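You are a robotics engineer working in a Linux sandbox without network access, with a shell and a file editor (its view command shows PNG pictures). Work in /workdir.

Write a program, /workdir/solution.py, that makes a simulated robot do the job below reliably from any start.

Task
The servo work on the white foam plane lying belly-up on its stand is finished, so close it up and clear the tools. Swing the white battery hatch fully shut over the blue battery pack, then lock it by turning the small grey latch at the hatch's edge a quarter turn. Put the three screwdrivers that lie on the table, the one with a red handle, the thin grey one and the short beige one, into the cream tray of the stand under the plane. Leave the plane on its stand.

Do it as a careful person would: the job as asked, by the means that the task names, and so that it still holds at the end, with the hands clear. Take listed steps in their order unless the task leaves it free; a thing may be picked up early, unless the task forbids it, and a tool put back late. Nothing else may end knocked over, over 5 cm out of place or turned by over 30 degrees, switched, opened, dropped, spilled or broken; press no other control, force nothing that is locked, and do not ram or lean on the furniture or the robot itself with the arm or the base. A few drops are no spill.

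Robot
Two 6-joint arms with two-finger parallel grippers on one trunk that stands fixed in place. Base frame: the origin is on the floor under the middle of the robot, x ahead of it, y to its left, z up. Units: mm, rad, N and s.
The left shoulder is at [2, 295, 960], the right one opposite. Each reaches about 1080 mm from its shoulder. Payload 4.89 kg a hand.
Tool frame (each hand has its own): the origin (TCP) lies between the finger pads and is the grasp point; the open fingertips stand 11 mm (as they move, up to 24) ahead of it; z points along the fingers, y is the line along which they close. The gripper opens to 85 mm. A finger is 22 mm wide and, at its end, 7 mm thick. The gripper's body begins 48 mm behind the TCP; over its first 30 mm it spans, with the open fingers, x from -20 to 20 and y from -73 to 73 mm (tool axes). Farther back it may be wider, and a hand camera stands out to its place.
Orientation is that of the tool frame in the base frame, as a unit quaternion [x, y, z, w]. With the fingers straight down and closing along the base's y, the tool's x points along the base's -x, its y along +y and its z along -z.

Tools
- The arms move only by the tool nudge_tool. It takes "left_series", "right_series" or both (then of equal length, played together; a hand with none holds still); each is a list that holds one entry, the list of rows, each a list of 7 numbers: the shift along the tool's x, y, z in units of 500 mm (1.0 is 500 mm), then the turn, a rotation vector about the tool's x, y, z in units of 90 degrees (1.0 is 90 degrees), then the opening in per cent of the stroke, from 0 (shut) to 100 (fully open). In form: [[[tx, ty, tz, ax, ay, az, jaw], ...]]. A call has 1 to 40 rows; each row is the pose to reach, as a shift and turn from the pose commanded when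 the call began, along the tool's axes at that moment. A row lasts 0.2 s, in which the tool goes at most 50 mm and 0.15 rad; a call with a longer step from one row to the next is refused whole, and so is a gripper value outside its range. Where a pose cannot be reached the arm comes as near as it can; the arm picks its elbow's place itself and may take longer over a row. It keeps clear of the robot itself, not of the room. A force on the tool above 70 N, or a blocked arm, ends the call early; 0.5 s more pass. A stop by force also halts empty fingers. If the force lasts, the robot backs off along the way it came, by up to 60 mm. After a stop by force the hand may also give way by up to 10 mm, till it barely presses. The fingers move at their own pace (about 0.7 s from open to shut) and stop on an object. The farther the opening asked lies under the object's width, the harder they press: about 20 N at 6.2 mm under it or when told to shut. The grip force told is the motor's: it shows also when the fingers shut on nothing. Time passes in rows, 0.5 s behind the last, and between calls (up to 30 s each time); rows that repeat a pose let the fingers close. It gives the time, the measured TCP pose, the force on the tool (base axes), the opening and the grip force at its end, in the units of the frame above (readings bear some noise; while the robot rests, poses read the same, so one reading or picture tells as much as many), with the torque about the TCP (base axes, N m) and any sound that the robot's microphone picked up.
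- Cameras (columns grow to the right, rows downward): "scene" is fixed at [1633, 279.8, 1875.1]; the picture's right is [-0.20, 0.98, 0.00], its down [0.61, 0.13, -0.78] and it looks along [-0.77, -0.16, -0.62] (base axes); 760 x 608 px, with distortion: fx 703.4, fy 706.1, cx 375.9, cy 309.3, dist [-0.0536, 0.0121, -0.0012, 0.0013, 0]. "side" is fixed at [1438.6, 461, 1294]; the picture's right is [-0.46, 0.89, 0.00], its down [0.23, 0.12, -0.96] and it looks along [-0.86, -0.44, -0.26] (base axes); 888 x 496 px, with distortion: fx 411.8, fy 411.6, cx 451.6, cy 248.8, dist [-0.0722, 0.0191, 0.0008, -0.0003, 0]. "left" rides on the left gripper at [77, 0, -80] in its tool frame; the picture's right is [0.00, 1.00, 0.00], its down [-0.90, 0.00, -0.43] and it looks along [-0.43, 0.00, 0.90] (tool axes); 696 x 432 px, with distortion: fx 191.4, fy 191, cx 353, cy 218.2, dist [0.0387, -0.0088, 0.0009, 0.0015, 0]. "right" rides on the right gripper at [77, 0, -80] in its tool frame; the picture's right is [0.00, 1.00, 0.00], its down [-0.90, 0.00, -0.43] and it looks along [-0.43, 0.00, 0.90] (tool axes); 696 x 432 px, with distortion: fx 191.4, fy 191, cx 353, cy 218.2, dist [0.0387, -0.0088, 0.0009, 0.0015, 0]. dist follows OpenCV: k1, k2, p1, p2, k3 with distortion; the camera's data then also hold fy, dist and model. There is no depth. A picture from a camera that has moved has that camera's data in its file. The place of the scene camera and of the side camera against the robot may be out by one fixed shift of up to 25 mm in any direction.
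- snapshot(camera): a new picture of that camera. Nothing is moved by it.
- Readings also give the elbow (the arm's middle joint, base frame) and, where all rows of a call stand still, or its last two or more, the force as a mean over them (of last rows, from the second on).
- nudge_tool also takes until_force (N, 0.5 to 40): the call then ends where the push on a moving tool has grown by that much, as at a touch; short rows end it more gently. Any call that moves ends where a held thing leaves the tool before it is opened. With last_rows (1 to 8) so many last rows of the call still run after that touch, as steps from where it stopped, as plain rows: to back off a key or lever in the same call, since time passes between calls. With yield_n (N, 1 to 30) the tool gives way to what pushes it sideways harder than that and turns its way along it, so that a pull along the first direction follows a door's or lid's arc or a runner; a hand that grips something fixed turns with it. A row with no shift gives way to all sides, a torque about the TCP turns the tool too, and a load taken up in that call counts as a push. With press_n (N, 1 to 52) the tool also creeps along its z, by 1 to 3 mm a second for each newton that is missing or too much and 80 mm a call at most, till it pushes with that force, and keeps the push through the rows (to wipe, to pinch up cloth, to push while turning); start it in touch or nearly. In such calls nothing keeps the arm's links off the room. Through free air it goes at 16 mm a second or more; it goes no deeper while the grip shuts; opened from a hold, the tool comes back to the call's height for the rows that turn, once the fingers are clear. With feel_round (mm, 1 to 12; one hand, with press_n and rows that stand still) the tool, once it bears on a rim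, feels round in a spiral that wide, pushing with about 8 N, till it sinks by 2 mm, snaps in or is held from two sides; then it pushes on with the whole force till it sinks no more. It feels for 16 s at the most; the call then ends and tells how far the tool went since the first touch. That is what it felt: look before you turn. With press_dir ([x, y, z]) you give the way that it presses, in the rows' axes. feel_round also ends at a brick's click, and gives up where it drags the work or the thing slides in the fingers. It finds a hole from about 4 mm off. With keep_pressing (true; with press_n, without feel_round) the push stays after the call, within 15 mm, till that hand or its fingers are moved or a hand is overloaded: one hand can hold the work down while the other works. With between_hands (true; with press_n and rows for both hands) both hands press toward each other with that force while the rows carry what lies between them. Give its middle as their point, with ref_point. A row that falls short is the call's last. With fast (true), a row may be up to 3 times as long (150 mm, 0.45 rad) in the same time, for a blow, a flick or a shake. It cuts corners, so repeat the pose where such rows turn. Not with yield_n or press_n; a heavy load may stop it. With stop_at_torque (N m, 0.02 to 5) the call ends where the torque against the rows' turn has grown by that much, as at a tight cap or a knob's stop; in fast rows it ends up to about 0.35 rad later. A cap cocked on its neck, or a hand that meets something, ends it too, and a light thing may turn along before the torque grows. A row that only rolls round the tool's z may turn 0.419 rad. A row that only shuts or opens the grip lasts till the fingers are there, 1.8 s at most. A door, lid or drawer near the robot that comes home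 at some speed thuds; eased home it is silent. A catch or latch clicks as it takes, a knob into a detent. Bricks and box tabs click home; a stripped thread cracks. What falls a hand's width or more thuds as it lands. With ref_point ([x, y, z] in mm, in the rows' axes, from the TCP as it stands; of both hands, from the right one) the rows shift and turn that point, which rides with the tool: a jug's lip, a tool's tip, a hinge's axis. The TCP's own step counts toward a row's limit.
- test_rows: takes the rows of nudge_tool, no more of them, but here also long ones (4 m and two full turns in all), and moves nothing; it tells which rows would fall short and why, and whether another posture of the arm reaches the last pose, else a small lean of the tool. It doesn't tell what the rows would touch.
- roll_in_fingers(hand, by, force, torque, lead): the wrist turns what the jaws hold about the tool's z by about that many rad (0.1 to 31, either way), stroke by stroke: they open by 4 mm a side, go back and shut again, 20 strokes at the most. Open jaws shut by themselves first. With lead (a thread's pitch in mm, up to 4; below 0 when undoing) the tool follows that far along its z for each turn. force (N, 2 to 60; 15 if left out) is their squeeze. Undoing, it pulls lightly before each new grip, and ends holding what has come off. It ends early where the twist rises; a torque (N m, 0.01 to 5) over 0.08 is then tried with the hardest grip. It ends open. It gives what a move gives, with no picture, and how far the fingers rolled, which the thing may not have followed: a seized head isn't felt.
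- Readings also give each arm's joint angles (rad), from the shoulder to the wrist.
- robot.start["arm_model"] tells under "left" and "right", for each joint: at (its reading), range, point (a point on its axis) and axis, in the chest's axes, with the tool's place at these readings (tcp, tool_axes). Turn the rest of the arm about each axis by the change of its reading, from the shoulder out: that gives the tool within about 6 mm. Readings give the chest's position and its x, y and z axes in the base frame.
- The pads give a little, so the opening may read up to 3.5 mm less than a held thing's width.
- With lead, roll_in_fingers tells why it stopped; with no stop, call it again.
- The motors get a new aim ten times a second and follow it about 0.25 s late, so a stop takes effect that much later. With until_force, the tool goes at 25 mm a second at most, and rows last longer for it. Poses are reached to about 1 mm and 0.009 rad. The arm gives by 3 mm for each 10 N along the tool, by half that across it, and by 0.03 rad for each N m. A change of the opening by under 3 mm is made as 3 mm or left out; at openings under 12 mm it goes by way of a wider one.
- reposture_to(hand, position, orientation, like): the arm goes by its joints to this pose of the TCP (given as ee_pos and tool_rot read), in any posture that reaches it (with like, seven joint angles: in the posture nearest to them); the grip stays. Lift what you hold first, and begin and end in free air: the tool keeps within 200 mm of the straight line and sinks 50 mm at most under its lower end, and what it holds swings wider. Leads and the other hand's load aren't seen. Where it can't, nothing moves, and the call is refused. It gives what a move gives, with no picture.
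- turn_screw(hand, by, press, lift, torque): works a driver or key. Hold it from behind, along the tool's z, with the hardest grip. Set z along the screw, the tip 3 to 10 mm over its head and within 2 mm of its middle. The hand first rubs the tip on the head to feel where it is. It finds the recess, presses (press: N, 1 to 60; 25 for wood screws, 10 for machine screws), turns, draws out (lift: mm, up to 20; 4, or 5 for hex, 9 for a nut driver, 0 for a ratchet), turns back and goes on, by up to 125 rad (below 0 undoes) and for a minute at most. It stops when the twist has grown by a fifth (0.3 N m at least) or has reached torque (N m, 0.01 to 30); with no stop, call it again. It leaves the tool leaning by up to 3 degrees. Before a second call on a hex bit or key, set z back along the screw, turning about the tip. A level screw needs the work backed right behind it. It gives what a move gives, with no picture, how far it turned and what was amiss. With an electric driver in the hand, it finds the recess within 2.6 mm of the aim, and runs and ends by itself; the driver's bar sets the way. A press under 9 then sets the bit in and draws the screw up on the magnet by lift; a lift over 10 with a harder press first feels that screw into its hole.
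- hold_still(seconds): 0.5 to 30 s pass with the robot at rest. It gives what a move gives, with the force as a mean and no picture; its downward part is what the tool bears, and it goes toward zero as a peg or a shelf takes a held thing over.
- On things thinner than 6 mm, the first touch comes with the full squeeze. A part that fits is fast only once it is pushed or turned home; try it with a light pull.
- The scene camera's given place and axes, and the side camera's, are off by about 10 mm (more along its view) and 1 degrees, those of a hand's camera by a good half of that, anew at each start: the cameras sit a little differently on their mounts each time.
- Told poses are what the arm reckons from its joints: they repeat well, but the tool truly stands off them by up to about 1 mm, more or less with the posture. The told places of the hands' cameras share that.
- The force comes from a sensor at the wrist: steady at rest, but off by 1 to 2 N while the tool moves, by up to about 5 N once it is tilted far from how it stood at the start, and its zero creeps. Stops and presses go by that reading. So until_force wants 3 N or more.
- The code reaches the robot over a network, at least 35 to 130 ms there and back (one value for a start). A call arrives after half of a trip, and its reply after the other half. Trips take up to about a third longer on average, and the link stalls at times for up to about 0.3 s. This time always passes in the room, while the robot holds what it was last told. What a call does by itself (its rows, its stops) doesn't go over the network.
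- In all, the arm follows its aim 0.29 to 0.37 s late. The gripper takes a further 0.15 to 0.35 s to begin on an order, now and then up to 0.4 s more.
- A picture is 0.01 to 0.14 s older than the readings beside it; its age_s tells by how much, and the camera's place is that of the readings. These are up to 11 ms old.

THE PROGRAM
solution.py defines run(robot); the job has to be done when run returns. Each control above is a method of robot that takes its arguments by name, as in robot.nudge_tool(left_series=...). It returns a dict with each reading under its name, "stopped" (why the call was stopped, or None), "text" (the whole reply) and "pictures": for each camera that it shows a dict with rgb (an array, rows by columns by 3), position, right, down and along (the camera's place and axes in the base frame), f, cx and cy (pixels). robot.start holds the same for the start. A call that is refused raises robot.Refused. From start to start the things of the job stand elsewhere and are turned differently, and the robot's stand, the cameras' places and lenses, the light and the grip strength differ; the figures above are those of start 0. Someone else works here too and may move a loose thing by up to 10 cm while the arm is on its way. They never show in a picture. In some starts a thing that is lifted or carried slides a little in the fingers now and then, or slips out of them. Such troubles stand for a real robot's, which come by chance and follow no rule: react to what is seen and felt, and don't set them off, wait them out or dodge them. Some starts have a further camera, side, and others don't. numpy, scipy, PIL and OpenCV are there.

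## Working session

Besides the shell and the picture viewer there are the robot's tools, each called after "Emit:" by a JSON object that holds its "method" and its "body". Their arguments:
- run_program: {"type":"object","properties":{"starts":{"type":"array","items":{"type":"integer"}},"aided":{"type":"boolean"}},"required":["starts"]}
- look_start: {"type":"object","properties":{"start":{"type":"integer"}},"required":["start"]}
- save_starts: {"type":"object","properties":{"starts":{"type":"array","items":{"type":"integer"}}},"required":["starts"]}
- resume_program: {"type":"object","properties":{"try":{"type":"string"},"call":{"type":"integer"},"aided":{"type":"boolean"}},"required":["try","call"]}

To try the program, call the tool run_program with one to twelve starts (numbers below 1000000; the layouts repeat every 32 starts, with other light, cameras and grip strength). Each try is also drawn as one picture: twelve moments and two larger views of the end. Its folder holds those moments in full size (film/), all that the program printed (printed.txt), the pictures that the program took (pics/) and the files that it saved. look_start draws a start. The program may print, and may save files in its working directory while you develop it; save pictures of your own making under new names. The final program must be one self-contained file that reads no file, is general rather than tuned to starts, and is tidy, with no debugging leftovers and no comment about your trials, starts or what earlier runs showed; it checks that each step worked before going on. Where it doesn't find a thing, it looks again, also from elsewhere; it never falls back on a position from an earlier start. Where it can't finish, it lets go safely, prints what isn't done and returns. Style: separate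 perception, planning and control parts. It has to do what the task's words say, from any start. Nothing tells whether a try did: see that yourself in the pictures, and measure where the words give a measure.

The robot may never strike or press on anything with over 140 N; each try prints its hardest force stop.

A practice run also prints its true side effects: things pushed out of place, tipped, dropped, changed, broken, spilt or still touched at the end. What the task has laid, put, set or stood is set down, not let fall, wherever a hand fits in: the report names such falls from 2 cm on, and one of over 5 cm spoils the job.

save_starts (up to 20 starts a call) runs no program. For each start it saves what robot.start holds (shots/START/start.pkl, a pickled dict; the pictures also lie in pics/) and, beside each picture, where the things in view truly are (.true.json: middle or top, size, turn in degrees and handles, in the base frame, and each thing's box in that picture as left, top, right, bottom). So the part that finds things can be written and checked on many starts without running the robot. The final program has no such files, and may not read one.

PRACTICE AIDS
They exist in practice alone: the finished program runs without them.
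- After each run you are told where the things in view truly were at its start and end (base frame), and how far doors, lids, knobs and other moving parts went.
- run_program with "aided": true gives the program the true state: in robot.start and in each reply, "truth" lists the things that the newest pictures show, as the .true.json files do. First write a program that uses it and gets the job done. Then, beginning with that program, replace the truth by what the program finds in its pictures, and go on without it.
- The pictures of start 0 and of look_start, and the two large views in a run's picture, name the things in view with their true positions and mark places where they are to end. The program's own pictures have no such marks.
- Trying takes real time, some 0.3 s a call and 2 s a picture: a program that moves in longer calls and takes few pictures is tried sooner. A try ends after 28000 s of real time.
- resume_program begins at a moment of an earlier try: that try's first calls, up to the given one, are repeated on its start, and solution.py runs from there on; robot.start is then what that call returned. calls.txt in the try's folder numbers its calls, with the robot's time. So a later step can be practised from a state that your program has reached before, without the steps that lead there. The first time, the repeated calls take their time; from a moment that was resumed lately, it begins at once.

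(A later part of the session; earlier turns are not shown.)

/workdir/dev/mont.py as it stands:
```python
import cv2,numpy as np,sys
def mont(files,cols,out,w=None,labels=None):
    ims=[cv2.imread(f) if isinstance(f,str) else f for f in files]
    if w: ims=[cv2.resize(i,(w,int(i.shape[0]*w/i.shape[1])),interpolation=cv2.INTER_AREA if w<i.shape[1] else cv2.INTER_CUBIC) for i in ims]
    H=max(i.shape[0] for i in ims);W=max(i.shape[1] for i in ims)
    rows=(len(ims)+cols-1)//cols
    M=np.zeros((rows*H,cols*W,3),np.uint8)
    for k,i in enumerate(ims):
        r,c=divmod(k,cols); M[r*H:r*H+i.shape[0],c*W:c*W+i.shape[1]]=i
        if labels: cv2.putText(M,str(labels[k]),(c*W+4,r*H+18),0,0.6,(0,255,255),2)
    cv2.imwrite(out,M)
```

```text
truly, at the end (base frame, mm): battery hatch middle [727.0, -100.0, 1121.0], turned to -0.0 degrees (shut 0.0, open 165.0); hatch latch middle [653.0, -90.0, 1131.0], turned to 0.4 degrees (shut 0.0, open 90.0); flat screwdriver middle [677.0, -3.0, 798.0], turned -101.0 degrees; parts tray middle [740.0, -71.0, 797.0], turned 169.0 degrees; fine screwdriver middle [728.0, -8.0, 797.0], turned -101.0 degrees; pocket screwdriver middle [710.0, 16.0, 795.0], turned -104.0 degrees; left main wheel middle [603.0, -211.0, 1193.0], turned to -0.1 degrees (shut 0.0, open 360.0); right main wheel middle [646.0, 38.0, 1200.0], turned to -0.1 degrees (shut 0.0, open 360.0); elevator trim slider middle [942.0, 111.0, 815.0], slid to 0.0 (shut -9.0, open 9.0); foam trainer plane middle [589.0, -76.0, 1037.0], turned 170.0 degrees; elevator stick middle [960.0, 80.0, 831.0], turned to -0.0 degrees (shut 0.0, open 25.0); servo tester knob middle [890.0, 390.0, 785.0], turned to -120.0 degrees (shut -120.0, open 120.0); servo horn middle [849.0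, 424.0, 788.0], turned to -45.0 degrees (shut 0.0, open 60.0); transmitter power switch middle [984.0, 124.0, 814.0], slid to 11.0 (shut 0.0, open 11.0); servo tester middle [884.0, 396.0, 773.0], turned 135.0 degrees; aileron gimbal middle [960.0, 80.0, 802.0], turned to 0.0 degrees (shut 0.0, open 25.0)
truly, parts that move: battery hatch turns from 0 (shut) to 165 (open) degrees: 80 at the start, -0 to 80 on the way, -0 at the end; hatch latch turns from 0 (shut) to 90 (open) degrees: 90 at the start, 0.4 to 90 on the way, 0.4 at the end; elevator link adjuster turns from 0 (shut) to 1080 (open) degrees: 360 at the start, 360 to 360 on the way, 360 at the end; right main wheel turns from 0 (shut) to 360 (open) degrees: -0.2 at the start, -0.2 to -0.1 on the way, -0.1 at the end; elevator turns from 0 (shut) to 30 (open) degrees: 3 at the start, 3 to 3.4 on the way, 3.4 at the end; rudder link adjuster turns from 0 (shut) to 1080 (open) degrees: -360 at the start, -360 to -360 on the way, -360 at the end; rudder turns from 0 (shut) to 35 (open) degrees: -3 at the start, -3 to -3 on the way, -3 at the end; left main wheel turns from 0 (shut) to 360 (open) degrees: -0.2 at the start, -0.2 to -0.1 on the way, -0.1 at the end
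The hatch is shut and locked, and the three screwdrivers lie in the tray.

start 760: the program ran to its end; ended at 231 s after 108 calls; force stops 0; side effects: none; picture: runs/019_start760/film.png
truly, at the start (base frame, mm): battery hatch middle [721.0, -140.0, 1166.0], turned to 80.0 degrees (shut 0.0, open 165.0); hatch latch middle [650.0, -86.0, 1131.0], turned to 90.0 degrees (shut 0.0, open 90.0); flat screwdriver middle [842.0, 321.0, 770.0], turned -49.0 degrees; parts tray middle [741.0, -72.0, 797.0], turned 168.0 degrees; fine screwdriver middle [716.0, 232.0, 768.0], turned 135.0 degrees; pocket screwdriver middle [640.0, 166.0, 766.0], turned 135.0 degrees; elevator link adjuster middle [246.0, -55.0, 1092.0], turned to 360.0 degrees (shut 0.0, open 1080.0); left main wheel middle [603.0, -210.0, 1194.0], turned to -0.2 degrees (shut 0.0, open 360.0); elevator middle [209.0, -11.0, 1068.0], turned to 3.0 degrees (shut 0.0, open 30.0); right main wheel middle [646.0, 38.0, 1200.0], turned to -0.2 degrees (shut 0.0, open 360.0); foam trainer plane middle [589.0, -76.0, 1037.0], turned 170.0 degrees; battery strap middle [692.0, -115.0, 1086.0], its own corners [[696.0, -130.0, 1064.0], [680.0, -127.0, 1065.0], [688.0, -88.0, 1090.0], [704.0, -91.0, 1089.0]], 79% lying open; rudder middle [181.0, -3.0, 976.0], turned to -3.0 degrees (shut 0.0, open 35.0); battery pack middle [694.0, -108.0, 1074.0], turned 170.0 degrees
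truly, at the end (base frame, mm): battery hatch middle [726.0, -100.0, 1121.0], turned to -0.0 degrees (shut 0.0, open 165.0); hatch latch middle [652.0, -90.0, 1131.0], turned to 0.5 degrees (shut 0.0, open 90.0); flat screwdriver middle [679.0, -1.0, 798.0], turned -101.0 degrees; parts tray middle [740.0, -71.0, 797.0], turned 169.0 degrees; fine screwdriver middle [729.0, -8.0, 797.0], turned -100.0 degrees; pocket screwdriver middle [711.0, 19.0, 795.0], turned -103.0 degrees; left main wheel middle [602.0, -210.0, 1193.0], turned to -0.1 degrees (shut 0.0, open 360.0); right main wheel middle [646.0, 38.0, 1200.0], turned to -0.1 degrees (shut 0.0, open 360.0); elevator trim slider middle [942.0, 111.0, 815.0], slid to 0.0 (shut -9.0, open 9.0); foam trainer plane middle [589.0, -76.0, 1037.0], turned 170.0 degrees; elevator stick middle [960.0, 80.0, 831.0], turned to -0.0 degrees (shut 0.0, open 25.0); battery pack middle [694.0, -108.0, 1074.0], turned 170.0 degrees; servo tester knob middle [890.0, 390.0, 785.0], turned to -120.0 degrees (shut -120.0, open 120.0); servo horn middle [849.0, 424.0, 788.0], turned to -45.0 degrees (shut 0.0, open 60.0); transmitter power switch middle [984.0, 124.0, 814.0], slid to 11.0 (shut 0.0, open 11.0); battery strap middle [691.0, -115.0, 1085.0], its own corners [[696.0, -130.0, 1064.0], [680.0, -127.0, 1065.0], [688.0, -88.0, 1090.0], [704.0, -91.0, 1089.0]], 78% lying open
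truly, parts that move: battery hatch turns from 0 (shut) to 165 (open) degrees: 80 at the start, -0 to 80 on the way, -0 at the end; hatch latch turns from 0 (shut) to 90 (open) degrees: 90 at the start, 0.5 to 90 on the way, 0.5 at the end; elevator link adjuster turns from 0 (shut) to 1080 (open) degrees: 360 at the start, 360 to 360 on the way, 360 at the end; left main wheel turns from 0 (shut) to 360 (open) degrees: -0.2 at the start, -0.2 to -0.1 on the way, -0.1 at the end; elevator turns from 0 (shut) to 30 (open) degrees: 3 at the start, 3 to 3.4 on the way, 3.4 at the end; right main wheel turns from 0 (shut) to 360 (open) degrees: -0.2 at the start, -0.2 to -0.1 on the way, -0.1 at the end; rudder turns from 0 (shut) to 35 (open) degrees: -3 at the start, -3 to -3 on the way, -3 at the end; nose wheel turns from 0 (shut) to 360 (open) degrees: -0.2 at the start, -0.2 to -0.1 on the way, -0.1 at the end
The hatch is shut and locked, and the three screwdrivers lie in the tray.

start 795: the program ran to its end; ended at 242 s after 108 calls; force stops 0; side effects: none; picture: runs/019_start795/film.png
truly, at the start (base frame, mm): battery hatch middle [721.0, -140.0, 1166.0], turned to 80.0 degrees (shut 0.0, open 165.0); hatch latch middle [650.0, -86.0, 1131.0], turned to 90.0 degrees (shut 0.0, open 90.0); flat screwdriver middle [768.0, 349.0, 770.0], turned 79.0 degrees; parts tray middle [741.0, -72.0, 797.0], turned 168.0 degrees; fine screwdriver middle [716.0, 232.0, 768.0], turned 135.0 degrees; pocket screwdriver middle [640.0, 166.0, 766.0], turned 135.0 degrees; elevator link adjuster middle [246.0, -55.0, 1092.0], turned to 360.0 degrees (shut 0.0, open 1080.0); left main wheel middle [603.0, -210.0, 1194.0], turned to -0.2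 degrees (shut 0.0, open 360.0); elevator middle [209.0, -11.0, 1068.0], turned to 3.0 degrees (shut 0.0, open 30.0); rudder link adjuster middle [255.0, 10.0, 1033.0], turned to -360.0 degrees (shut 0.0, open 1080.0); right main wheel middle [646.0, 38.0, 1200.0], turned to -0.2 degrees (shut 0.0, open 360.0); foam trainer plane middle [589.0, -76.0, 1037.0], turned 170.0 degrees; battery strap middle [692.0, -115.0, 1086.0], its own corners [[696.0, -130.0, 1064.0], [680.0, -127.0, 1065.0], [688.0, -88.0, 1090.0], [704.0, -91.0, 1089.0]], 79% lying open; rudder middle [181.0, -3.0, 976.0], turned to -3.0 degrees (shut 0.0, open 35.0); hook-and-loop tab middle [698.0, -79.0, 1087.0], turned 170.0 degrees; battery pack middle [694.0, -108.0, 1074.0], turned 170.0 degrees
truly, at the end (base frame, mm): battery hatch middle [727.0, -101.0, 1121.0], turned to -0.0 degrees (shut 0.0, open 165.0); hatch latch middle [653.0, -90.0, 1131.0], turned to 0.6 degrees (shut 0.0, open 90.0); flat screwdriver middle [681.0, -1.0, 798.0], turned -101.0 degrees; parts tray middle [740.0, -71.0, 797.0], turned 169.0 degrees; fine screwdriver middle [729.0, -8.0, 797.0], turned -101.0 degrees; pocket screwdriver middle [712.0, 16.0, 795.0], turned -105.0 degrees; left main wheel middle [603.0, -211.0, 1193.0], turned to -0.1 degrees (shut 0.0, open 360.0); right main wheel middle [646.0, 37.0, 1200.0], turned to -0.1 degrees (shut 0.0, open 360.0); elevator trim slider middle [942.0, 111.0, 815.0], slid to 0.0 (shut -9.0, open 9.0); foam trainer plane middle [589.0, -76.0, 1037.0], turned 170.0 degrees; elevator stick middle [960.0, 80.0, 831.0], turned to -0.0 degrees (shut 0.0, open 25.0); servo tester knob middle [890.0, 390.0, 785.0], turned to -120.0 degrees (shut -120.0, open 120.0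); servo horn middle [849.0, 424.0, 788.0], turned to -45.0 degrees (shut 0.0, open 60.0); transmitter power switch middle [984.0, 124.0, 814.0], slid to 11.0 (shut 0.0, open 11.0); servo tester middle [884.0, 396.0, 773.0], turned 135.0 degrees; aileron gimbal middle [960.0, 80.0, 802.0], turned to 0.0 degrees (shut 0.0, open 25.0)
truly, parts that move: battery hatch turns from 0 (shut) to 165 (open) degrees: 80 at the start, -0 to 80 on the way, -0 at the end; hatch latch turns from 0 (shut) to 90 (open) degrees: 90 at the start, 0.6 to 90 on the way, 0.6 at the end; elevator link adjuster turns from 0 (shut) to 1080 (open) degrees: 360 at the start, 360 to 360 on the way, 360 at the end; left main wheel turns from 0 (shut) to 360 (open) degrees: -0.2 at the start, -0.2 to -0.1 on the way, -0.1 at the end; elevator turns from 0 (shut) to 30 (open) degrees: 3 at the start, 3 to 3.4 on the way, 3.4 at the end; rudder link adjuster turns from 0 (shut) to 1080 (open) degrees: -360 at the start, -360 to -360 on the way, -360 at the end; right main wheel turns from 0 (shut) to 360 (open) degrees: -0.2 at the start, -0.2 to -0.1 on the way, -0.1 at the end; rudder turns from 0 (shut) to 35 (open) degrees: -3 at the start, -3 to -3 on the way, -3 at the end
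The hatch is shut and locked, and the three screwdrivers lie in the tray.

start 830: the program ran to its end; ended at 244 s after 109 calls; force stops 0; side effects: none; picture: runs/019_start830/film.png
truly, at the start (base frame, mm): battery hatch middle [686.0, -105.0, 1166.0], turned to 80.0 degrees (shut 0.0, open 165.0); hatch latch middle [615.0, -51.0, 1131.0], turned to 90.0 degrees (shut 0.0, open 90.0); flat screwdriver middle [814.0, 339.0, 770.0], turned -13.0 degrees; parts tray middle [705.0, -36.0, 797.0], turned 168.0 degrees; fine screwdriver middle [681.0, 267.0, 768.0], turned 135.0 degrees; pocket screwdriver middle [605.0, 202.0, 766.0], turned 135.0 degrees; left main wheel middle [567.0, -175.0, 1194.0], turned to -0.2 degrees (shut 0.0, open 360.0); elevator link adjuster middle [211.0, -20.0, 1092.0], turned to 360.0 degrees (shut 0.0, open 1080.0); right main wheel middle [611.0, 73.0, 1200.0], turned to -0.2 degrees (shut 0.0, open 360.0); rudder link adjuster middle [219.0, 45.0, 1033.0], turned to -360.0 degrees (shut 0.0, open 1080.0); elevator middle [173.0, 25.0, 1068.0], turned to 3.0 degrees (shut 0.0, open 30.0); foam trainer plane middle [554.0, -41.0, 1037.0], turned 170.0 degrees; battery strap middle [656.0, -80.0, 1086.0], its own corners [[661.0, -94.0, 1064.0], [645.0, -92.0, 1065.0], [653.0, -53.0, 1090.0], [669.0, -56.0, 1089.0]], 79% lying open; hook-and-loop tab middle [663.0, -44.0, 1087.0], turned 170.0 degrees; battery pack middle [659.0, -72.0, 1074.0], turned 170.0 degrees; battery lead middle [732.0, -85.0, 1089.0]
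truly, at the end (base frame, mm): battery hatch middle [691.0, -65.0, 1121.0], turned to -0.0 degrees (shut 0.0, open 165.0); hatch latch middle [617.0, -54.0, 1131.0], turned to 0.3 degrees (shut 0.0, open 90.0); flat screwdriver middle [649.0, 34.0, 798.0], turned -101.0 degrees; parts tray middle [706.0, -35.0, 797.0], turned 168.0 degrees; fine screwdriver middle [696.0, 28.0, 797.0], turned -101.0 degrees; pocket screwdriver middle [681.0, 61.0, 795.0], turned -99.0 degrees; left main wheel middle [568.0, -175.0, 1193.0], turned to -0.1 degrees (shut 0.0, open 360.0); right main wheel middle [611.0, 73.0, 1200.0], turned to -0.0 degrees (shut 0.0, open 360.0); elevator trim slider middle [907.0, 146.0, 815.0], slid to 0.0 (shut -9.0, open 9.0); foam trainer plane middle [554.0, -41.0, 1037.0], turned 170.0 degrees; elevator stick middle [925.0, 115.0, 831.0], turned to -0.0 degrees (shut 0.0, open 25.0); servo tester knob middle [855.0, 425.0, 785.0], turned to -120.0 degrees (shut -120.0, open 120.0); servo horn middle [813.0, 459.0, 788.0], turned to -45.0 degrees (shut 0.0, open 60.0); transmitter power switch middle [949.0, 159.0, 814.0], slid to 11.0 (shut 0.0, open 11.0); servo tester middle [849.0, 431.0, 773.0], turned 135.0 degrees; aileron gimbal middle [925.0, 115.0, 802.0], turned to 0.0 degrees (shut 0.0, open 25.0)
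truly, parts that move: battery hatch turns from 0 (shut) to 165 (open) degrees: 80 at the start, -0 to 80 on the way, -0 at the end; hatch latch turns from 0 (shut) to 90 (open) degrees: 90 at the start, 0.3 to 90 on the way, 0.3 at the end; left main wheel turns from 0 (shut) to 360 (open) degrees: -0.2 at the start, -0.2 to -0.1 on the way, -0.1 at the end; elevator link adjuster turns from 0 (shut) to 1080 (open) degrees: 360 at the start, 360 to 360 on the way, 360 at the end; right main wheel turns from 0 (shut) to 360 (open) degrees: -0.2 at the start, -0.2 to -0 on the way, -0 at the end; rudder link adjuster turns from 0 (shut) to 1080 (open) degrees: -360 at the start, -360 to -360 on the way, -360 at the end; elevator turns from 0 (shut) to 30 (open) degrees: 3 at the start, 3 to 3.4 on the way, 3.4 at the end; nose wheel turns from 0 (shut) to 360 (open) degrees: -0.2 at the start, -0.2 to -0.1 on the way, -0.1 at the end
The hatch is shut and locked, and the three screwdrivers lie in the tray.

start 833: the program ran to its end; ended at 225 s after 108 calls; force stops 0; side effects: none; picture: runs/019_start833/film.png
truly, at the start (base frame, mm): battery hatch middle [721.0, -140.0, 1166.0], turned to 80.0 degrees (shut 0.0, open 165.0); hatch latch middle [650.0, -86.0, 1131.0], turned to 90.0 degrees (shut 0.0, open 90.0); flat screwdriver middle [776.0, 322.0, 770.0], turned -54.0 degrees; parts tray middle [741.0, -72.0, 797.0], turned 168.0 degrees; fine screwdriver middle [716.0, 232.0, 768.0], turned 135.0 degrees; pocket screwdriver middle [640.0, 166.0, 766.0], turned 135.0 degrees; left main wheel middle [603.0, -210.0, 1194.0], turned to -0.2 degrees (shut 0.0, open 360.0); elevator link adjuster middle [246.0, -55.0, 1092.0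], turned to 360.0 degrees (shut 0.0, open 1080.0); elevator middle [209.0, -11.0, 1068.0], turned to 3.0 degrees (shut 0.0, open 30.0); rudder link adjuster middle [255.0, 10.0, 1033.0], turned to -360.0 degrees (shut 0.0, open 1080.0); right main wheel middle [646.0, 38.0, 1200.0], turned to -0.2 degrees (shut 0.0, open 360.0); rudder middle [181.0, -3.0, 976.0], turned to -3.0 degrees (shut 0.0, open 35.0); foam trainer plane middle [589.0, -76.0, 1037.0], turned 170.0 degrees
truly, at the end (base frame, mm): battery hatch middle [726.0, -101.0, 1121.0], turned to -0.0 degrees (shut 0.0, open 165.0); hatch latch middle [652.0, -90.0, 1131.0], turned to 0.5 degrees (shut 0.0, open 90.0); flat screwdriver middle [673.0, 0.0, 798.0], turned -102.0 degrees; parts tray middle [736.0, -70.0, 797.0], turned 169.0 degrees; fine screwdriver middle [722.0, -6.0, 797.0], turned -101.0 degrees; pocket screwdriver middle [707.0, 16.0, 795.0], turned -104.0 degrees; left main wheel middle [603.0, -211.0, 1192.0], turned to -0.1 degrees (shut 0.0, open 360.0); right main wheel middle [646.0, 37.0, 1200.0], turned to -0.1 degrees (shut 0.0, open 360.0); elevator trim slider middle [942.0, 111.0, 815.0], slid to 0.0 (shut -9.0, open 9.0); foam trainer plane middle [589.0, -76.0, 1037.0], turned 170.0 degrees; elevator stick middle [960.0, 80.0, 831.0], turned to -0.0 degrees (shut 0.0, open 25.0); servo tester knob middle [890.0, 390.0, 785.0], turned to -120.0 degrees (shut -120.0, open 120.0); servo horn middle [849.0, 424.0, 788.0], turned to -45.0 degrees (shut 0.0, open 60.0); transmitter power switch middle [984.0, 124.0, 814.0], slid to 11.0 (shut 0.0, open 11.0); battery lead middle [768.0, -121.0, 1089.0]; battery strap middle [692.0, -115.0, 1085.0], its own corners [[696.0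, -130.0, 1064.0], [681.0, -127.0, 1064.0], [688.0, -89.0, 1090.0], [704.0, -91.0, 1089.0]], 78% lying open
truly, parts that move: battery hatch turns from 0 (shut) to 165 (open) degrees: 80 at the start, -0 to 80 on the way, -0 at the end; hatch latch turns from 0 (shut) to 90 (open) degrees: 90 at the start, 0.5 to 90 on the way, 0.5 at the end; left main wheel turns from 0 (shut) to 360 (open) degrees: -0.2 at the start, -0.2 to -0.1 on the way, -0.1 at the end; elevator link adjuster turns from 0 (shut) to 1080 (open) degrees: 360 at the start, 360 to 360 on the way, 360 at the end; elevator turns from 0 (shut) to 30 (open) degrees: 3 at the start, 3 to 3.4 on the way, 3.4 at the end; rudder link adjuster turns from 0 (shut) to 1080 (open) degrees: -360 at the start, -360 to -360 on the way, -360 at the end; right main wheel turns from 0 (shut) to 360 (open) degrees: -0.2 at the start, -0.2 to -0.1 on the way, -0.1 at the end; rudder turns from 0 (shut) to 35 (open) degrees: -3 at the start, -3 to -3 on the way, -3 at the end
The hatch is shut and locked, and the three screwdrivers lie in the tray.

start 877: the program ran to its end; ended at 238 s after 108 calls; force stops 0; side effects: none; picture: runs/019_start877/film.png
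truly, at the start (base frame, mm): battery hatch middle [721.0, -140.0, 1166.0], turned to 80.0 degrees (shut 0.0, open 165.0); hatch latch middle [650.0, -86.0, 1131.0], turned to 90.0 degrees (shut 0.0, open 90.0); flat screwdriver middle [933.0, 307.0, 770.0], turned -137.0 degrees; parts tray middle [741.0, -72.0, 797.0], turned 168.0 degrees; fine screwdriver middle [716.0, 232.0, 768.0], turned 135.0 degrees; pocket screwdriver middle [640.0, 166.0, 766.0], turned 135.0 degrees; elevator link adjuster middle [246.0, -55.0, 1092.0], turned to 360.0 degrees (shut 0.0, open 1080.0); elevator middle [209.0, -11.0, 1068.0], turned to 3.0 degrees (shut 0.0, open 30.0); right main wheel middle [646.0, 38.0, 1200.0], turned to -0.2 degrees (shut 0.0, open 360.0); rudder middle [181.0, -3.0, 976.0], turned to -3.0 degrees (shut 0.0, open 35.0)
truly, at the end (base frame, mm): battery hatch middle [726.0, -100.0, 1121.0], turned to -0.0 degrees (shut 0.0, open 165.0); hatch latch middle [652.0, -90.0, 1131.0], turned to 0.4 degrees (shut 0.0, open 90.0); flat screwdriver middle [680.0, -4.0, 798.0], turned -101.0 degrees; parts tray middle [740.0, -71.0, 797.0], turned 169.0 degrees; fine screwdriver middle [731.0, -8.0, 797.0], turned -100.0 degrees; pocket screwdriver middle [714.0, 16.0, 795.0], turned -97.0 degrees; left main wheel middle [603.0, -211.0, 1193.0], turned to -0.1 degrees (shut 0.0, open 360.0); right main wheel middle [646.0, 38.0, 1200.0], turned to -0.1 degrees (shut 0.0, open 360.0); elevator trim slider middle [942.0, 111.0, 815.0], slid to 0.0 (shut -9.0, open 9.0); foam trainer plane middle [589.0, -76.0, 1037.0], turned 170.0 degrees; elevator stick middle [960.0, 80.0, 831.0], turned to -0.0 degrees (shut 0.0, open 25.0); servo tester knob middle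 [890.0, 390.0, 785.0], turned to -120.0 degrees (shut -120.0, open 120.0); servo horn middle [849.0, 424.0, 788.0], turned to -45.0 degrees (shut 0.0, open 60.0); transmitter power switch middle [984.0, 124.0, 814.0], slid to 11.0 (shut 0.0, open 11.0); servo tester middle [884.0, 396.0, 773.0], turned 135.0 degrees; aileron gimbal middle [960.0, 80.0, 802.0], turned to 0.0 degrees (shut 0.0, open 25.0)
truly, parts that move: battery hatch turns from 0 (shut) to 165 (open) degrees: 80 at the start, -0 to 80 on the way, -0 at the end; hatch latch turns from 0 (shut) to 90 (open) degrees: 90 at the start, 0.4 to 90 on the way, 0.4 at the end; elevator link adjuster turns from 0 (shut) to 1080 (open) degrees: 360 at the start, 360 to 360 on the way, 360 at the end; elevator turns from 0 (shut) to 30 (open) degrees: 3 at the start, 3 to 3.4 on the way, 3.4 at the end; right main wheel turns from 0 (shut) to 360 (open) degrees: -0.2 at the start, -0.2 to -0.1 on the way, -0.1 at the end; rudder turns from 0 (shut) to 35 (open) degrees: -3 at the start, -3 to -3 on the way, -3 at the end; left main wheel turns from 0 (shut) to 360 (open) degrees: -0.2 at the start, -0.2 to -0.1 on the way, -0.1 at the end; nose wheel turns from 0 (shut) to 360 (open) degrees: -0.2 at the start, -0.2 to -0.1 on the way, -0.1 at the end
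The hatch is shut and locked, and the three screwdrivers lie in the tray.
```

View /workdir/runs/019_start527/film.png

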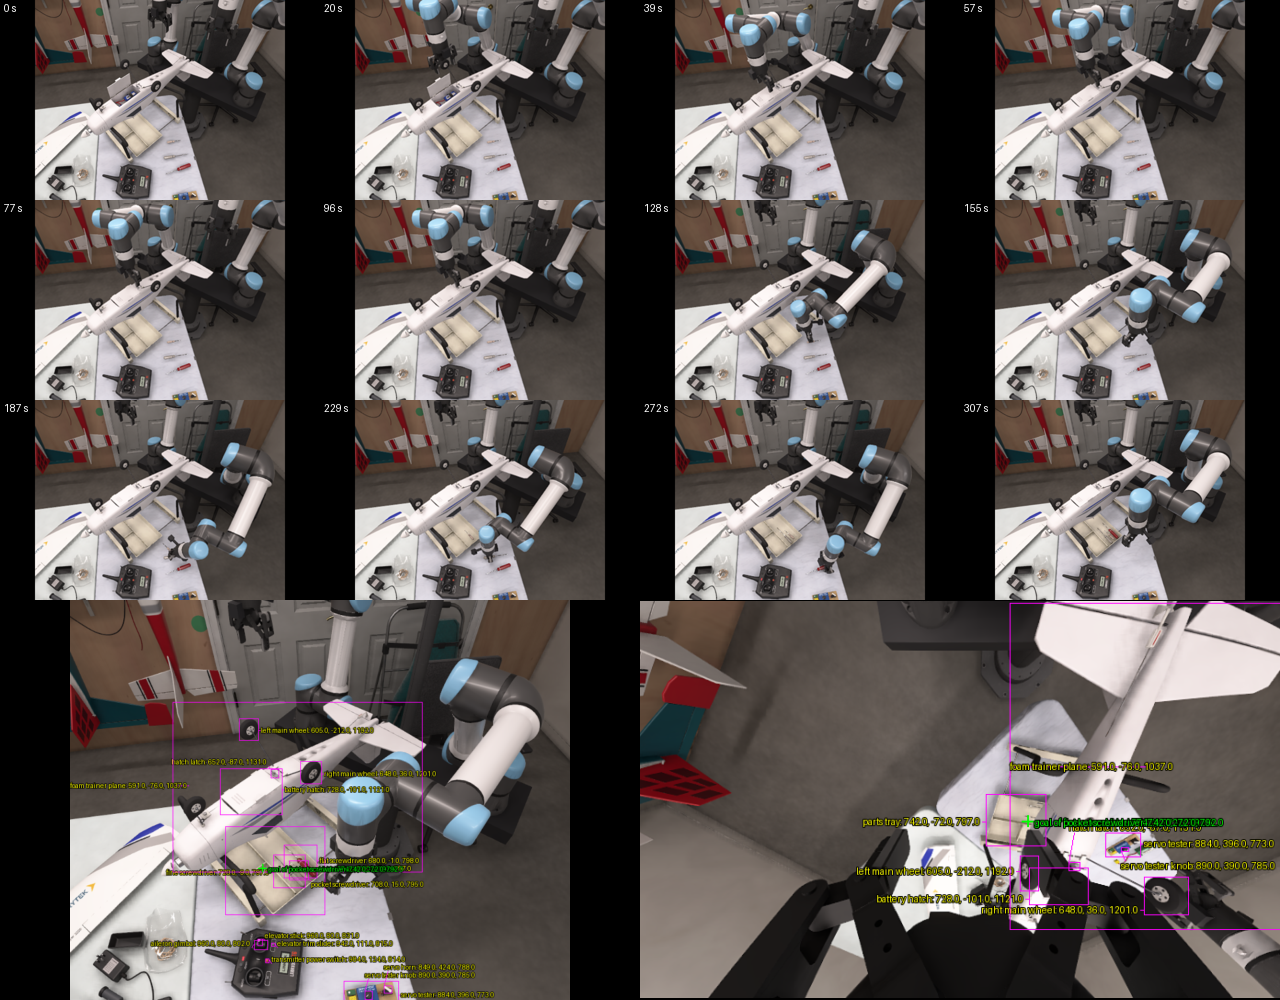

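```bash
cd /workdir && cat runs/019_start527/printed.txt; head -c 9000 runs/019_start527/calls.txt | cut -c1-220; ls runs/019_start527/pics | head -60; cat src/q_plane.py
```

```text
Not done: locking the hatch: the latch would not turn
1 0.1 s snapshot
2 1.8 s nudge_tool
3 1.9 s snapshot
4 4.0 s nudge_tool
5 4.0 s snapshot
6 6.2 s nudge_tool
7 6.2 s snapshot
8 11.7 s nudge_tool
9 11.7 s snapshot
10 16.1 s nudge_tool
11 16.2 s snapshot
12 20.4 s nudge_tool
13 20.5 s snapshot
14 24.4 s nudge_tool
15 25.9 s nudge_tool
16 29.8 s nudge_tool
17 32.9 s nudge_tool
18 34.2 s nudge_tool
19 37.5 s nudge_tool
20 37.6 s snapshot
21 39.0 s nudge_tool
22 39.0 s snapshot
23 42.4 s nudge_tool
24 42.4 s snapshot
25 44.7 s nudge_tool
26 45.8 s nudge_tool
27 48.1 s nudge_tool
28 50.2 s nudge_tool
29 52.2 s nudge_tool
30 53.5 s nudge_tool
31 56.9 s nudge_tool
32 56.9 s snapshot
33 58.3 s nudge_tool
34 58.3 s snapshot
35 61.7 s nudge_tool
36 61.7 s snapshot
37 64.0 s nudge_tool
38 65.1 s nudge_tool
39 67.4 s nudge_tool
40 69.7 s nudge_tool
41 71.7 s nudge_tool
42 73.2 s nudge_tool
43 76.5 s nudge_tool
44 76.6 s snapshot
45 78.0 s nudge_tool
46 78.0 s snapshot
47 81.4 s nudge_tool
48 81.5 s snapshot
49 83.7 s nudge_tool
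50 84.9 s nudge_tool
51 87.2 s nudge_tool
52 89.5 s nudge_tool
53 91.7 s nudge_tool
54 93.0 s nudge_tool
55 96.3 s nudge_tool
56 96.4 s snapshot
57 97.8 s nudge_tool
58 97.8 s snapshot
59 101.2 s nudge_tool
60 101.2 s snapshot
61 102.5 s nudge_tool
62 105.1 s nudge_tool
63 108.0 s nudge_tool
64 111.8 s nudge_tool
65 111.8 s snapshot
66 115.2 s nudge_tool
67 115.2 s snapshot
68 117.4 s nudge_tool
69 117.5 s snapshot
70 119.6 s nudge_tool
71 119.7 s snapshot
72 127.5 s nudge_tool
73 127.6 s snapshot
74 130.1 s nudge_tool
75 131.6 s nudge_tool
76 132.7 s nudge_tool
77 137.7 s nudge_tool
78 138.8 s nudge_tool
79 141.1 s nudge_tool
80 143.4 s nudge_tool
81 145.0 s nudge_tool
82 147.5 s nudge_tool
83 147.6 s snapshot
84 149.8 s nudge_tool
85 149.8 s snapshot
86 152.0 s nudge_tool
87 152.0 s snapshot
88 155.4 s nudge_tool
89 155.4 s snapshot
90 164.7 s nudge_tool
91 164.8 s snapshot
92 167.4 s nudge_tool
93 169.2 s nudge_tool
94 170.3 s nudge_tool
95 175.2 s nudge_tool
96 176.3 s nudge_tool
97 178.5 s nudge_tool
98 180.6 s nudge_tool
99 187.4 s nudge_tool
100 189.7 s nudge_tool
101 190.8 s nudge_tool
102 196.1 s nudge_tool
103 198.2 s nudge_tool
104 199.9 s nudge_tool
105 201.9 s nudge_tool
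106 207.6 s nudge_tool
107 207.7 s snapshot
108 217.1 s nudge_tool
109 217.1 s snapshot
110 220.1 s nudge_tool
111 221.6 s nudge_tool
112 222.7 s nudge_tool
113 227.7 s nudge_tool
114 228.9 s nudge_tool
115 231.0 s nudge_tool
116 233.2 s nudge_tool
117 240.5 s nudge_tool
118 243.0 s nudge_tool
119 244.2 s nudge_tool
120 249.6 s nudge_tool
121 251.6 s nudge_tool
122 253.3 s nudge_tool
123 255.2 s nudge_tool
124 257.0 s nudge_tool
125 257.0 s snapshot
126 261.5 s nudge_tool
127 261.5 s snapshot
128 264.1 s nudge_tool
129 265.6 s nudge_tool
130 266.7 s nudge_tool
131 271.7 s nudge_tool
132 272.8 s nudge_tool
133 275.2 s nudge_tool
134 277.3 s nudge_tool
135 281.7 s nudge_tool
136 284.2 s nudge_tool
137 285.3 s nudge_tool
138 289.6 s nudge_tool
139 291.8 s nudge_tool
140 293.5 s nudge_tool
141 295.4 s nudge_tool
142 297.2 s nudge_tool
143 297.2 s snapshot
144 298.9 s nudge_tool
145 298.9 s snapshot
146 301.1 s nudge_tool
147 301.1 s snapshot
148 303.4 s nudge_tool
149 303.4 s snapshot
150 306.8 s nudge_tool
151 306.8 s snapshot
000_left.json
000_left.png
000_right.json
000_right.png
000_scene.json
000_scene.png
000_side.json
000_side.png
001_right.json
001_right.png
003_right.json
003_right.png
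005_right.json
005_right.png
008_right.json
008_right.png
011_right.json
011_right.png
013_right.json
013_right.png
016_right.json
016_right.png
025_right.json
025_right.png
028_right.json
028_right.png
030_right.json
030_right.png
041_right.json
041_right.png
043_right.json
043_right.png
045_right.json
045_right.png
056_right.json
056_right.png
058_right.json
058_right.png
060_right.json
060_right.png
071_right.json
071_right.png
073_right.json
073_right.png
075_right.json
075_right.png
082_left.json
082_left.png
085_left.json
085_left.png
087_left.json
087_left.png
089_left.json
089_left.png
092_left.json
092_left.png
104_left.json
104_left.png
106_left.json
106_left.png


# ======================================================================== control: shutting and locking the hatch

LOOKOUTS = ((500, -170, 1320), (430, -330, 1340), (430, -20, 1330))     # high over the space in front of the robot
ABOVE_BELLY = (0, -10, 135)                                             # in the plane's frame, clear of its wheels


def over(plane, point, yaw):
    """The TCP at a point of the plane's frame, with the fingers toward its belly."""
    return plane @ pose(point, fingers_down(yaw))


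def locate_plane(hand):
    """Find the plane from high up, then measure it from nearer. Gives its frame and the near views."""
    hand.snapshot()
    for lookout in LOOKOUTS:
        for shift, yaw in ((-30, 180), (0, 135), (20, 90)):
            hand.travel(pose(np.add(lookout, (shift, 0, 0)), fingers_down(yaw)))
            hand.snapshot()
        plane, fit = find_plane(hand.calibrate()[-3:])
        if hand.calibrated and fit > 0.25:
            break
    else:
        raise Trouble("the plane was not found")
    hand.obstacles = plane_bulk(plane)
    for point, yaw in (((-35, -5, 135), 150), (ABOVE_BELLY, 220), ((20, -30, 135), 270)):
        hand.travel(over(plane, point, yaw))
        hand.snapshot()
        views = hand.calibrate()[-3:]
        plane, _ = fit_plane(views, plane)
        hand.obstacles = plane_bulk(plane)
    return plane, views


def inspect_belly(hand, plane):
    """Look at the hatch and the latch from close by. Gives the plane's frame, measured anew, and the views."""
    hand.grip = STROKE
    for _ in range(2):
        views = []
        for point, yaw in (((20, 0, 70), 180), ((65, 0, 65), 180), ((35, 10, 80), 270)):
            hand.travel(over(plane, point, yaw))
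            views.append(hand.look())
        measured, fit = fit_plane(views, plane, 0.5)
        if fit > 0.2:
            return measured, views
        hand.travel(over(plane, ABOVE_BELLY, 220))
        plane, _ = locate_plane(hand)
    raise Trouble("the plane was lost from sight")


def swing_hatch(hand, plane, angle):
    """Push the hatch over with the shut fingers and press it home lightly. Gives the height at which it was felt."""
    def pushing(degrees):
        touch = apply(hatch_frame(np.eye(4), degrees), HINGE + (45, 62, 3))
        return over(plane, touch + (0, -11, fingertip(0)), 270)

    overhang = max(HINGE[1] - apply(hatch_frame(np.eye(4), angle), (0, 44, 10))[1], 0)
    behind = pushing(86) @ pose((10 + overhang, 0, 0))
    hand.grip = 0
    hand.move([plane @ at_height(np.linalg.inv(plane) @ behind, 130)])
    hand.move([behind], 20)
    hand.move([pushing(degrees) for degrees in range(86, 12, -5)])
    felt = hand.feel([pushing(12), pushing(-6)], 2, until_force=4)
    height = (np.linalg.inv(plane) @ hand.pose())[2, 3] - fingertip(0)
    hand.move([hand.pose() @ pose((0, 0, -50))])
    return height if felt else None


def shut_hatch(hand, plane, views):
    """Swing the hatch shut. Gives the plane's frame and the close views that show it shut."""
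    for _ in range(3):
        height = swing_hatch(hand, plane, hatch_angle(views, plane))
        plane, views = inspect_belly(hand, plane)
        if height is not None and abs(height) < 5 and hatch_angle(views, plane) < 3:
            return plane, views
    raise Trouble("the hatch would not shut")


def turn_latch(hand, plane, angle):
    """Pinch the latch by its fin and turn it by this angle, so that the tongue lies over the hatch."""
    def astride(degrees, height=4.5):
        return over(plane, (0, 0, height + fingertip(0)), 180 + degrees)

    hand.grip = 22
    hand.move([astride(angle, 45), astride(angle, 18)], exact=True)
    if not hand.feel([astride(angle)], 2, until_force=4) and 1.5 < hand.set_grip(0) < 8:
        hand.feel([astride(0.5)], 3, 0.06, stop_at_torque=0.2)
    hand.set_grip(22)
    hand.move([hand.pose() @ pose((0, 0, -40))], 20)


def lock_latch(hand, plane, views):
    """Give the latch its quarter turn. Gives the plane's frame and the close views that show it locked."""
    for _ in range(3):
        angle = latch_angle(views, plane)
        turn_latch(hand, plane, 90 if angle > 80 else angle)
        plane, views = inspect_belly(hand, plane)
        if latch_angle(views, plane) < 5:
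            return plane, views
    raise Trouble("the latch would not turn")


def withdraw(hand, plane):
    """Open the fingers a little, in case they hold the latch, and take the hand up and away from the plane."""
    if hand.grip == 0:
        hand.set_grip(22)
    hand.move([at_height(hand.pose(), max(hand.pose()[2, 3], plane[2, 3] + 80))])
    hand.travel(over(plane, ABOVE_BELLY, 220))
    hand.travel(pose(LOOKOUTS[1], fingers_down(180)))
```

```bash
cd /workdir && cat src/p_hand.py; ls dev
```

```text
# ======================================================================== control: one hand

class Trouble(Exception):
    """A step could not be done."""


class Hand:
    """One arm with its gripper and its camera."""

    def __init__(self, robot, side):
        self.robot, self.side = robot, side
        self.arm = ArmModel(robot.start, side)
        self.reading = robot.start
        self.grip = STROKE
        self.mount, self.calibrated, self.open_pictures = TOLD_MOUNT, False, []
        self.obstacles, self.yard = np.zeros((1, 4)), None

    def read(self, name):
        return np.asarray(self.reading[f"{self.side}_{name}"], float)

    def pose(self):
        return pose(self.read("ee_pos"), Rotation.from_quat(self.read("tool_rot")).as_matrix())

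    def joints(self):
        return self.read("joint angles")[self.arm.moving]

    def opening(self):
        return float(self.read("opening"))

    def play(self, poses, **options):
        """Run these poses as rows; tells whether the call was stopped."""
        steps = np.linalg.inv(self.pose()) @ np.array(poses)
        twists = Rotation.from_matrix(steps[:, :3, :3]).as_rotvec()
        jaws = np.full(len(steps), 100 * self.grip / STROKE)
        rows = np.column_stack([steps[:, :3, 3] / 500, twists / (np.pi / 2), jaws])
        try:
            self.reading = self.robot.nudge_tool(**{f"{self.side}_series": [rows.tolist()]}, **options)
        except self.robot.Refused as refusal:
            raise Trouble(f"the {self.side} arm refused a move ({refusal})") from refusal
        return bool(self.reading["stopped"])

    def feel(self, targets, stride=3.0, turn=0.1, **options):
        """Move through the targets till a stop that the options ask for; tells whether one came."""
        poses = [self.pose()]
        for target in targets:
            poses += steps_between(poses[-1], target, stride, turn)
        poses = poses[1:] + [poses[-1]]
        for first in range(0, len(poses), 40):
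            rows = poses[first:first + 40]
            if self.play(rows, **options):
                return True
            if np.linalg.norm(self.pose()[:3, 3] - rows[-1][:3, 3]) > 8:
                raise Trouble(f"the {self.side} arm fell short of its aim")
        return False

    def move(self, targets, stride=40.0, exact=False):
        """Move through the targets in free air."""
        if self.feel(targets, stride, 0.14):
            raise Trouble(f"the {self.side} arm was stopped on its way")
        if exact:
            self.settle(targets[-1])

    def settle(self, target):
        """Take out the little by which a move has missed its target."""
        if np.linalg.norm(self.pose()[:3, 3] - target[:3, 3]) > 0.4:
            self.play([target] * 2)

    def way_to(self, goal):
        """A way to the goal that keeps the arm off what is known to be there, or None."""
        return plan_way(self.arm, self.joints(), self.pose(), goal, self.obstacles, self.yard)

    def travel(self, goal):
        """Go to the goal by a free way."""
        way = self.way_to(goal)
        if way is None:
            raise Trouble(f"the {self.side} arm has no free way")
        self.move(way)

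    def rise(self, height, stride=15.0):
        self.move([pose((0, 0, height)) @ self.pose()], stride)

        """Open or shut the fingers where the hand stands; gives the opening that they come to."""
        self.grip = opening
        self.play([self.pose()] * 5)
        return self.opening()

    def snapshot(self):
        """Take a picture; those with open fingers are kept for finding the camera's mount."""
        picture = self.robot.snapshot(camera=self.side)["pictures"][self.side]
        if self.opening() > STROKE - 1:
            self.open_pictures.append(picture)
        return picture

    def look(self):
        return hand_view(self.snapshot(), self.mount, self.opening())

    def calibrate(self):
        """Find the camera's mount from the pictures taken with open fingers, and give those as views."""
        if not self.open_pictures:
            raise Trouble(f"the {self.side} hand could not take a look")
        mount, fit = find_mount(self.open_pictures, STROKE)
        if fit > 0.25:
            self.mount, self.calibrated = mount, True
        return [hand_view(picture, self.mount, STROKE) for picture in self.open_pictures]
ba0.py
build.py
cam0.py
colstat.py
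common.py
drop.py
ex1.py
ex2.py
ex3.py
fitfeat.py
force.py
lib0.py
margins.py
mont.py
mountstat.py
note.py
padfit.py
reg.py
sdstat.py
sim.py
simshift.py
simstand.py
summ.py
t.py
t2.py
traystat.py
```

```bash
cd /workdir && cat dev/common.py dev/margins.py dev/note.py dev/build.py; ls runs/019_start527; cat runs/019_start527/pics/028_right.json
```

```text
import sys,pickle,json,glob,time,os
sys.path.insert(0,'/workdir/dev')
for f in sorted(glob.glob('/workdir/src/[a-y]_*.py')): exec(compile(open(f).read(),f,'exec'))
from mont import mont
np.set_printoptions(suppress=True,linewidth=200,precision=2)
def loadrun(d,cam):
    out={}
    for f in sorted(glob.glob(f'{d}/pics/*_{cam}.png')):
        p=json.load(open(f[:-3]+'json')); p['rgb']=cv2.imread(f)[...,::-1].copy(); out[int(f.split('/')[-1].split('_')[0])]=p
    return out
def mview(p,mount):
    v=View(p); v.pose=v.told@np.linalg.inv(TOLD_MOUNT)@mount; return v
def showmount(m):
    D=np.linalg.inv(TOLD_MOUNT)@m
    return np.r_[m[:3,3],np.degrees(Rotation.from_matrix(D[:3,:3]).as_rotvec())]
_y=unit([43,248,6]); _x=unit([0.984,-0.1735,-0.047]); _z=unit(np.cross(_x,_y)); _x=np.cross(_y,_z)
P6=pose([649.3,-89,1126],np.c_[_x,_y,_z])
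def ortho(v,F,xr,yr,z,res,grid=None):
    xs=np.arange(xr[0],xr[1],res); ys=np.arange(yr[1],yr[0],-res)
    X,Y=np.meshgrid(xs,ys); u,w=v.project(F,np.c_[X.ravel(),Y.ravel(),np.full(X.size,z)])
    im=np.clip(cv2.remap(v.rgb[...,::-1].copy(),u.reshape(X.shape),w.reshape(X.shape),cv2.INTER_CUBIC),0,255).astype(np.uint8)
    if grid:
        o=im.copy()
        for g in np.arange(np.ceil(xr[0]/grid)*grid,xr[1],grid):
            c=int(round((g-xr[0])/res)); cv2.line(o,(c,0),(c,len(ys)),(0,200,0),1)
            for t in (im,o): cv2.putText(t,'%g'%g,(c+2,len(ys)-4),0,0.4,(0,0,255),1)
        for g in np.arange(np.ceil(yr[0]/grid)*grid,yr[1],grid):
            c=int(round((yr[1]-g)/res)); cv2.line(o,(0,c),(len(xs),c),(0,200,0),1)
            for t in (im,o): cv2.putText(t,'%g'%g,(2,c-2),0,0.4,(0,0,255),1)
        im=cv2.addWeighted(im,0.6,o,0.4,0)
    return im
def draw(v,F,pts,k=2,col=(0,0,255),im=None,r=1):
    if im is None: im=cv2.resize(v.rgb[...,::-1].astype(np.uint8),None,fx=k,fy=k,interpolation=cv2.INTER_CUBIC)
    for u in zip(*v.project(F,pts)):
        if abs(u[0])<5000 and abs(u[1])<5000: cv2.circle(im,tuple(np.round((np.array(u)+.5)*k-.5).astype(int).tolist()),r,col,-1)
    return im
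def dev(F,G=None):
    D=np.linalg.inv(P6 if G is None else G)@F; return np.r_[D[:3,3],np.degrees(Rotation.from_matrix(D[:3,:3]).as_rotvec())]
LOG=[];COL=[];PLAN=[]
OFF={'flat screwdriver':(RED,-38),'fine screwdriver':(GREY,-45),'pocket screwdriver':(BEIGE,-25)}
def truth_of(start):
    d={}
    for f in glob.glob(f'/workdir/shots/{start%32}/pics/*.true.json'):
        for t in json.load(open(f))['things']: d[t['name']]=t
    out={OFF[n][0]:pose((*d[n]['centre'][:2],760+OFF[n][0].radius-0.5),turned('z',d[n]['yaw']))@pose((OFF[n][1],0,0)) for n in OFF if n in d}
    sh=(-35.4,35.4,0) if start%32 in (3,7,8,10,14,22,30) else (0,0,0)
    out['plane']=pose(sh)@P6@displaced([0,0,0,0,0.1,-0.25]); out['tray']=pose(sh)@pose((741,-71.5,814),turned('z',-11.6))
    return out

def _f(a):
    if isinstance(a,np.ndarray) and a.shape==(4,4): return '[%.1f %.1f %.1f yaw %.1f]'%(*a[:3,3],heading(a))
    if isinstance(a,Screwdriver): return a.name
    if isinstance(a,(float,np.floating)): return '%.2f'%a
    return str(a)
def NOTE(*a): print(*[_f(x) for x in a])

def rundata(d,side='left'):
    """[(key, picture, opening)], mount"""
    pics=loadrun(d,side); ks=sorted(pics)[1:]
    ops=[float(l.split()[2]) for l in open(d+'/snaps.txt') if l.startswith(side)]
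    L=[(k,pics[k],o) for k,o in zip(ks,ops)]
    f=f'/tmp/mount_{d.replace("/","_")}_{side}.npy'
    if not os.path.exists(f): np.save(f,find_mount([p for k,p,o in L[:4 if side=='left' else 6]],STROKE)[0])
    return L,np.load(f)
def noted_tray(d):
    for l in open(d+'/notes.txt'):
        if l.startswith('tray ['):
            w=l.replace('[',' ').replace(']',' ').split(); return pose([float(x) for x in w[1:4]],turned('z',float(w[5])))
import os; os.environ['OMP_NUM_THREADS']='1'
exec(open('/workdir/dev/common.py').read())
from multiprocessing import Pool
cv2.setNumThreads(1)
_climb=climb; LAST=[]
def climb(*a,**k):
    r=_climb(*a,**k); LAST.append(r); return r
def one(d):
    start=int(d.split('start')[1]); T=truth_of(start); out='%-13s'%d[5:]
    P=loadrun(d,'right'); R=[P[k] for k in sorted(P)]
    if int(d[5:8])>17: R=R[1:]
    if len(R)<13: return out
    m,f=find_mount(R[:4],85.); V=[hand_view(p,m,85.) for p in R[1:4]]
    plane,f1=find_plane(V); e=dev(plane,T['plane'])
    m,f=find_mount(R[:7],85.); V=[hand_view(p,m,85.) for p in R]
    plane,f2=fit_plane(V[4:7],plane); plane,f2=fit_plane(V[4:7],plane); h0=hatch_angle(V[4:7],plane)
    plane,f3=fit_plane(V[7:10],plane,.5); h1,l0=hatch_angle(V[7:10],plane),latch_angle(V[7:10],plane)
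    plane,f4=fit_plane(V[10:13],plane,.5); l1=latch_angle(V[10:13],plane)
    out+=' plane %.2f (off %4.1f) %.2f %.2f %.2f hatch %5.1f %4.1f latch %4.1f %4.1f'%(f1,np.linalg.norm(e[:3]),f2,f3,f4,h0,h1,l0,l1)
    P=loadrun(d,'left'); L=[P[k] for k in sorted(P)[1:]]
    m,f=find_mount(L[:4],85.); V=[hand_view(p,m,85.) for p in L[:4]+L[-5:]]
    tray,ft=find_tray(V[:4],levelled(plane)@pose((26,30,-310)),(126,60,20))
    out+=' | mount %.2f tray %.2f (%4.1f) sd'%(f,ft,np.linalg.norm(dev(tray,T['tray'])[:3]))
    for t in LANES:
        fr=find_screwdriver(t,V[:4],tray,WHOLE_TABLE)
        if fr is None: out+=' NONE'; continue
        *h,r,s=part_scores(t,screwdriver_parts(t),V[:4],fr[None],3)[:,0]; out+=' %.2f'%min(*h,.8*max(r,s))
    out+=' in'
    for t in LANES: shows_in_tray(t,V[4],tray); out+=' %.2f'%LAST[-1][1]
    return out
if __name__=='__main__':
    ds=sorted(sum([glob.glob(a) for a in sys.argv[1:]],[]))
    with Pool(2) as p:
        for s in p.imap(one,ds): print(s,flush=True)
np.set_printoptions(suppress=True,linewidth=220,precision=2)
LOG=[];COL=[];PLAN=[]
def _fmt(a):
    if isinstance(a,np.ndarray) and a.shape==(4,4): return '[%.1f %.1f %.1f yaw %.1f]'%(*a[:3,3],heading(a))
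    if isinstance(a,dict) and 'clock' in a:
        s=_SIDE[0]
        return 't=%s F=%s open=%s/%s stop=%s %s'%(a['clock'],a[s+'_force'],a[s+'_opening'],a[s+'_finger_force'],a['stopped'] and a['stopped'].replace('the force on the tool changed by as much as was asked','FELT').replace('stopped in row','').replace(' hand)',')')[:(24 if 'as was asked' in a['stopped'] else 120)],[l for l in a['text'].split('\n') if 'heard' in l] or '')
    if isinstance(a,View): return ''
    if isinstance(a,Screwdriver): return a.name.split()[-2]
    if isinstance(a,list): return '['+' '.join(_fmt(x) for x in a)+']'
    if isinstance(a,(float,np.floating)): return '%.2f'%a
    return str(a)
def NOTE(*a):
    with open('notes.txt','a') as f: print(*[_fmt(x) for x in a],file=f)
_SIDE=['right']
_play=Hand.play
def play(self,poses,**o):
    _SIDE[0]=self.side
    j=self.joints(); worst=(1e9,0)
    for p in poses:
        j=self.arm.solve(p,j)
        if j is None: break
        g=self.arm.gaps(j,self.obstacles)
        if g.min()<worst[0]: worst=(g.min(),int(g.argmin()))
    r=_play(self,poses,**o)
    if worst[0]<12 or j is None: NOTE('  room',self.side,worst[0],'part',worst[1],'t',self.reading['clock'],'' if j is not None else 'NO IK')
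    h=[l for l in self.reading['text'].split('\n') if 'heard' in l]
    if h or (r and not o): NOTE('  ..',self.reading)
    return r
Hand.play=play
_snap=Hand.snapshot
def snapshot(self):
    p=_snap(self)
    with open('snaps.txt','a') as f: print(self.side,self.reading['clock'],self.opening(),file=f)
    return p
Hand.snapshot=snapshot
import glob,sys
parts=[open(f).read() for f in sorted(glob.glob('/workdir/src/[0a-z]_*.py'))]
txt=''.join(parts)
for extra in sys.argv[1:]: txt+='\n\n'+open(extra).read()
open('/workdir/solution.py','w').write(txt)
calls.txt
film
film.png
pics
printed.txt
solution.py
{"position": [646.6, -91.1, 1267.7], "right": [0.1797, 0.9837, 0.007], "down": [0.9066, -0.1683, 0.3869], "along": [0.3818, -0.0631, -0.9221], "f": 191.4, "cx": 353.0, "cy": 218.2, "fy": 191.0, "dist": [0.0387, -0.0088, 0.0009, 0.0015, 0], "model": "radial", "age_s": 0.109}
```

```bash
cd /workdir && python3 - <<'E'
from PIL import Image
n=['001','003','005','008','011','013','016','025','028','030','041','043']
W=Image.new('RGB',(696*3,432*4))
for i,k in enumerate(n):
    W.paste(Image.open(f'runs/019_start527/pics/{k}_right.png'),(696*(i%3),432*(i//3)))
W.resize((1566,1296)).save('/tmp/m527.png')
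E
```

```text
(no output)
```

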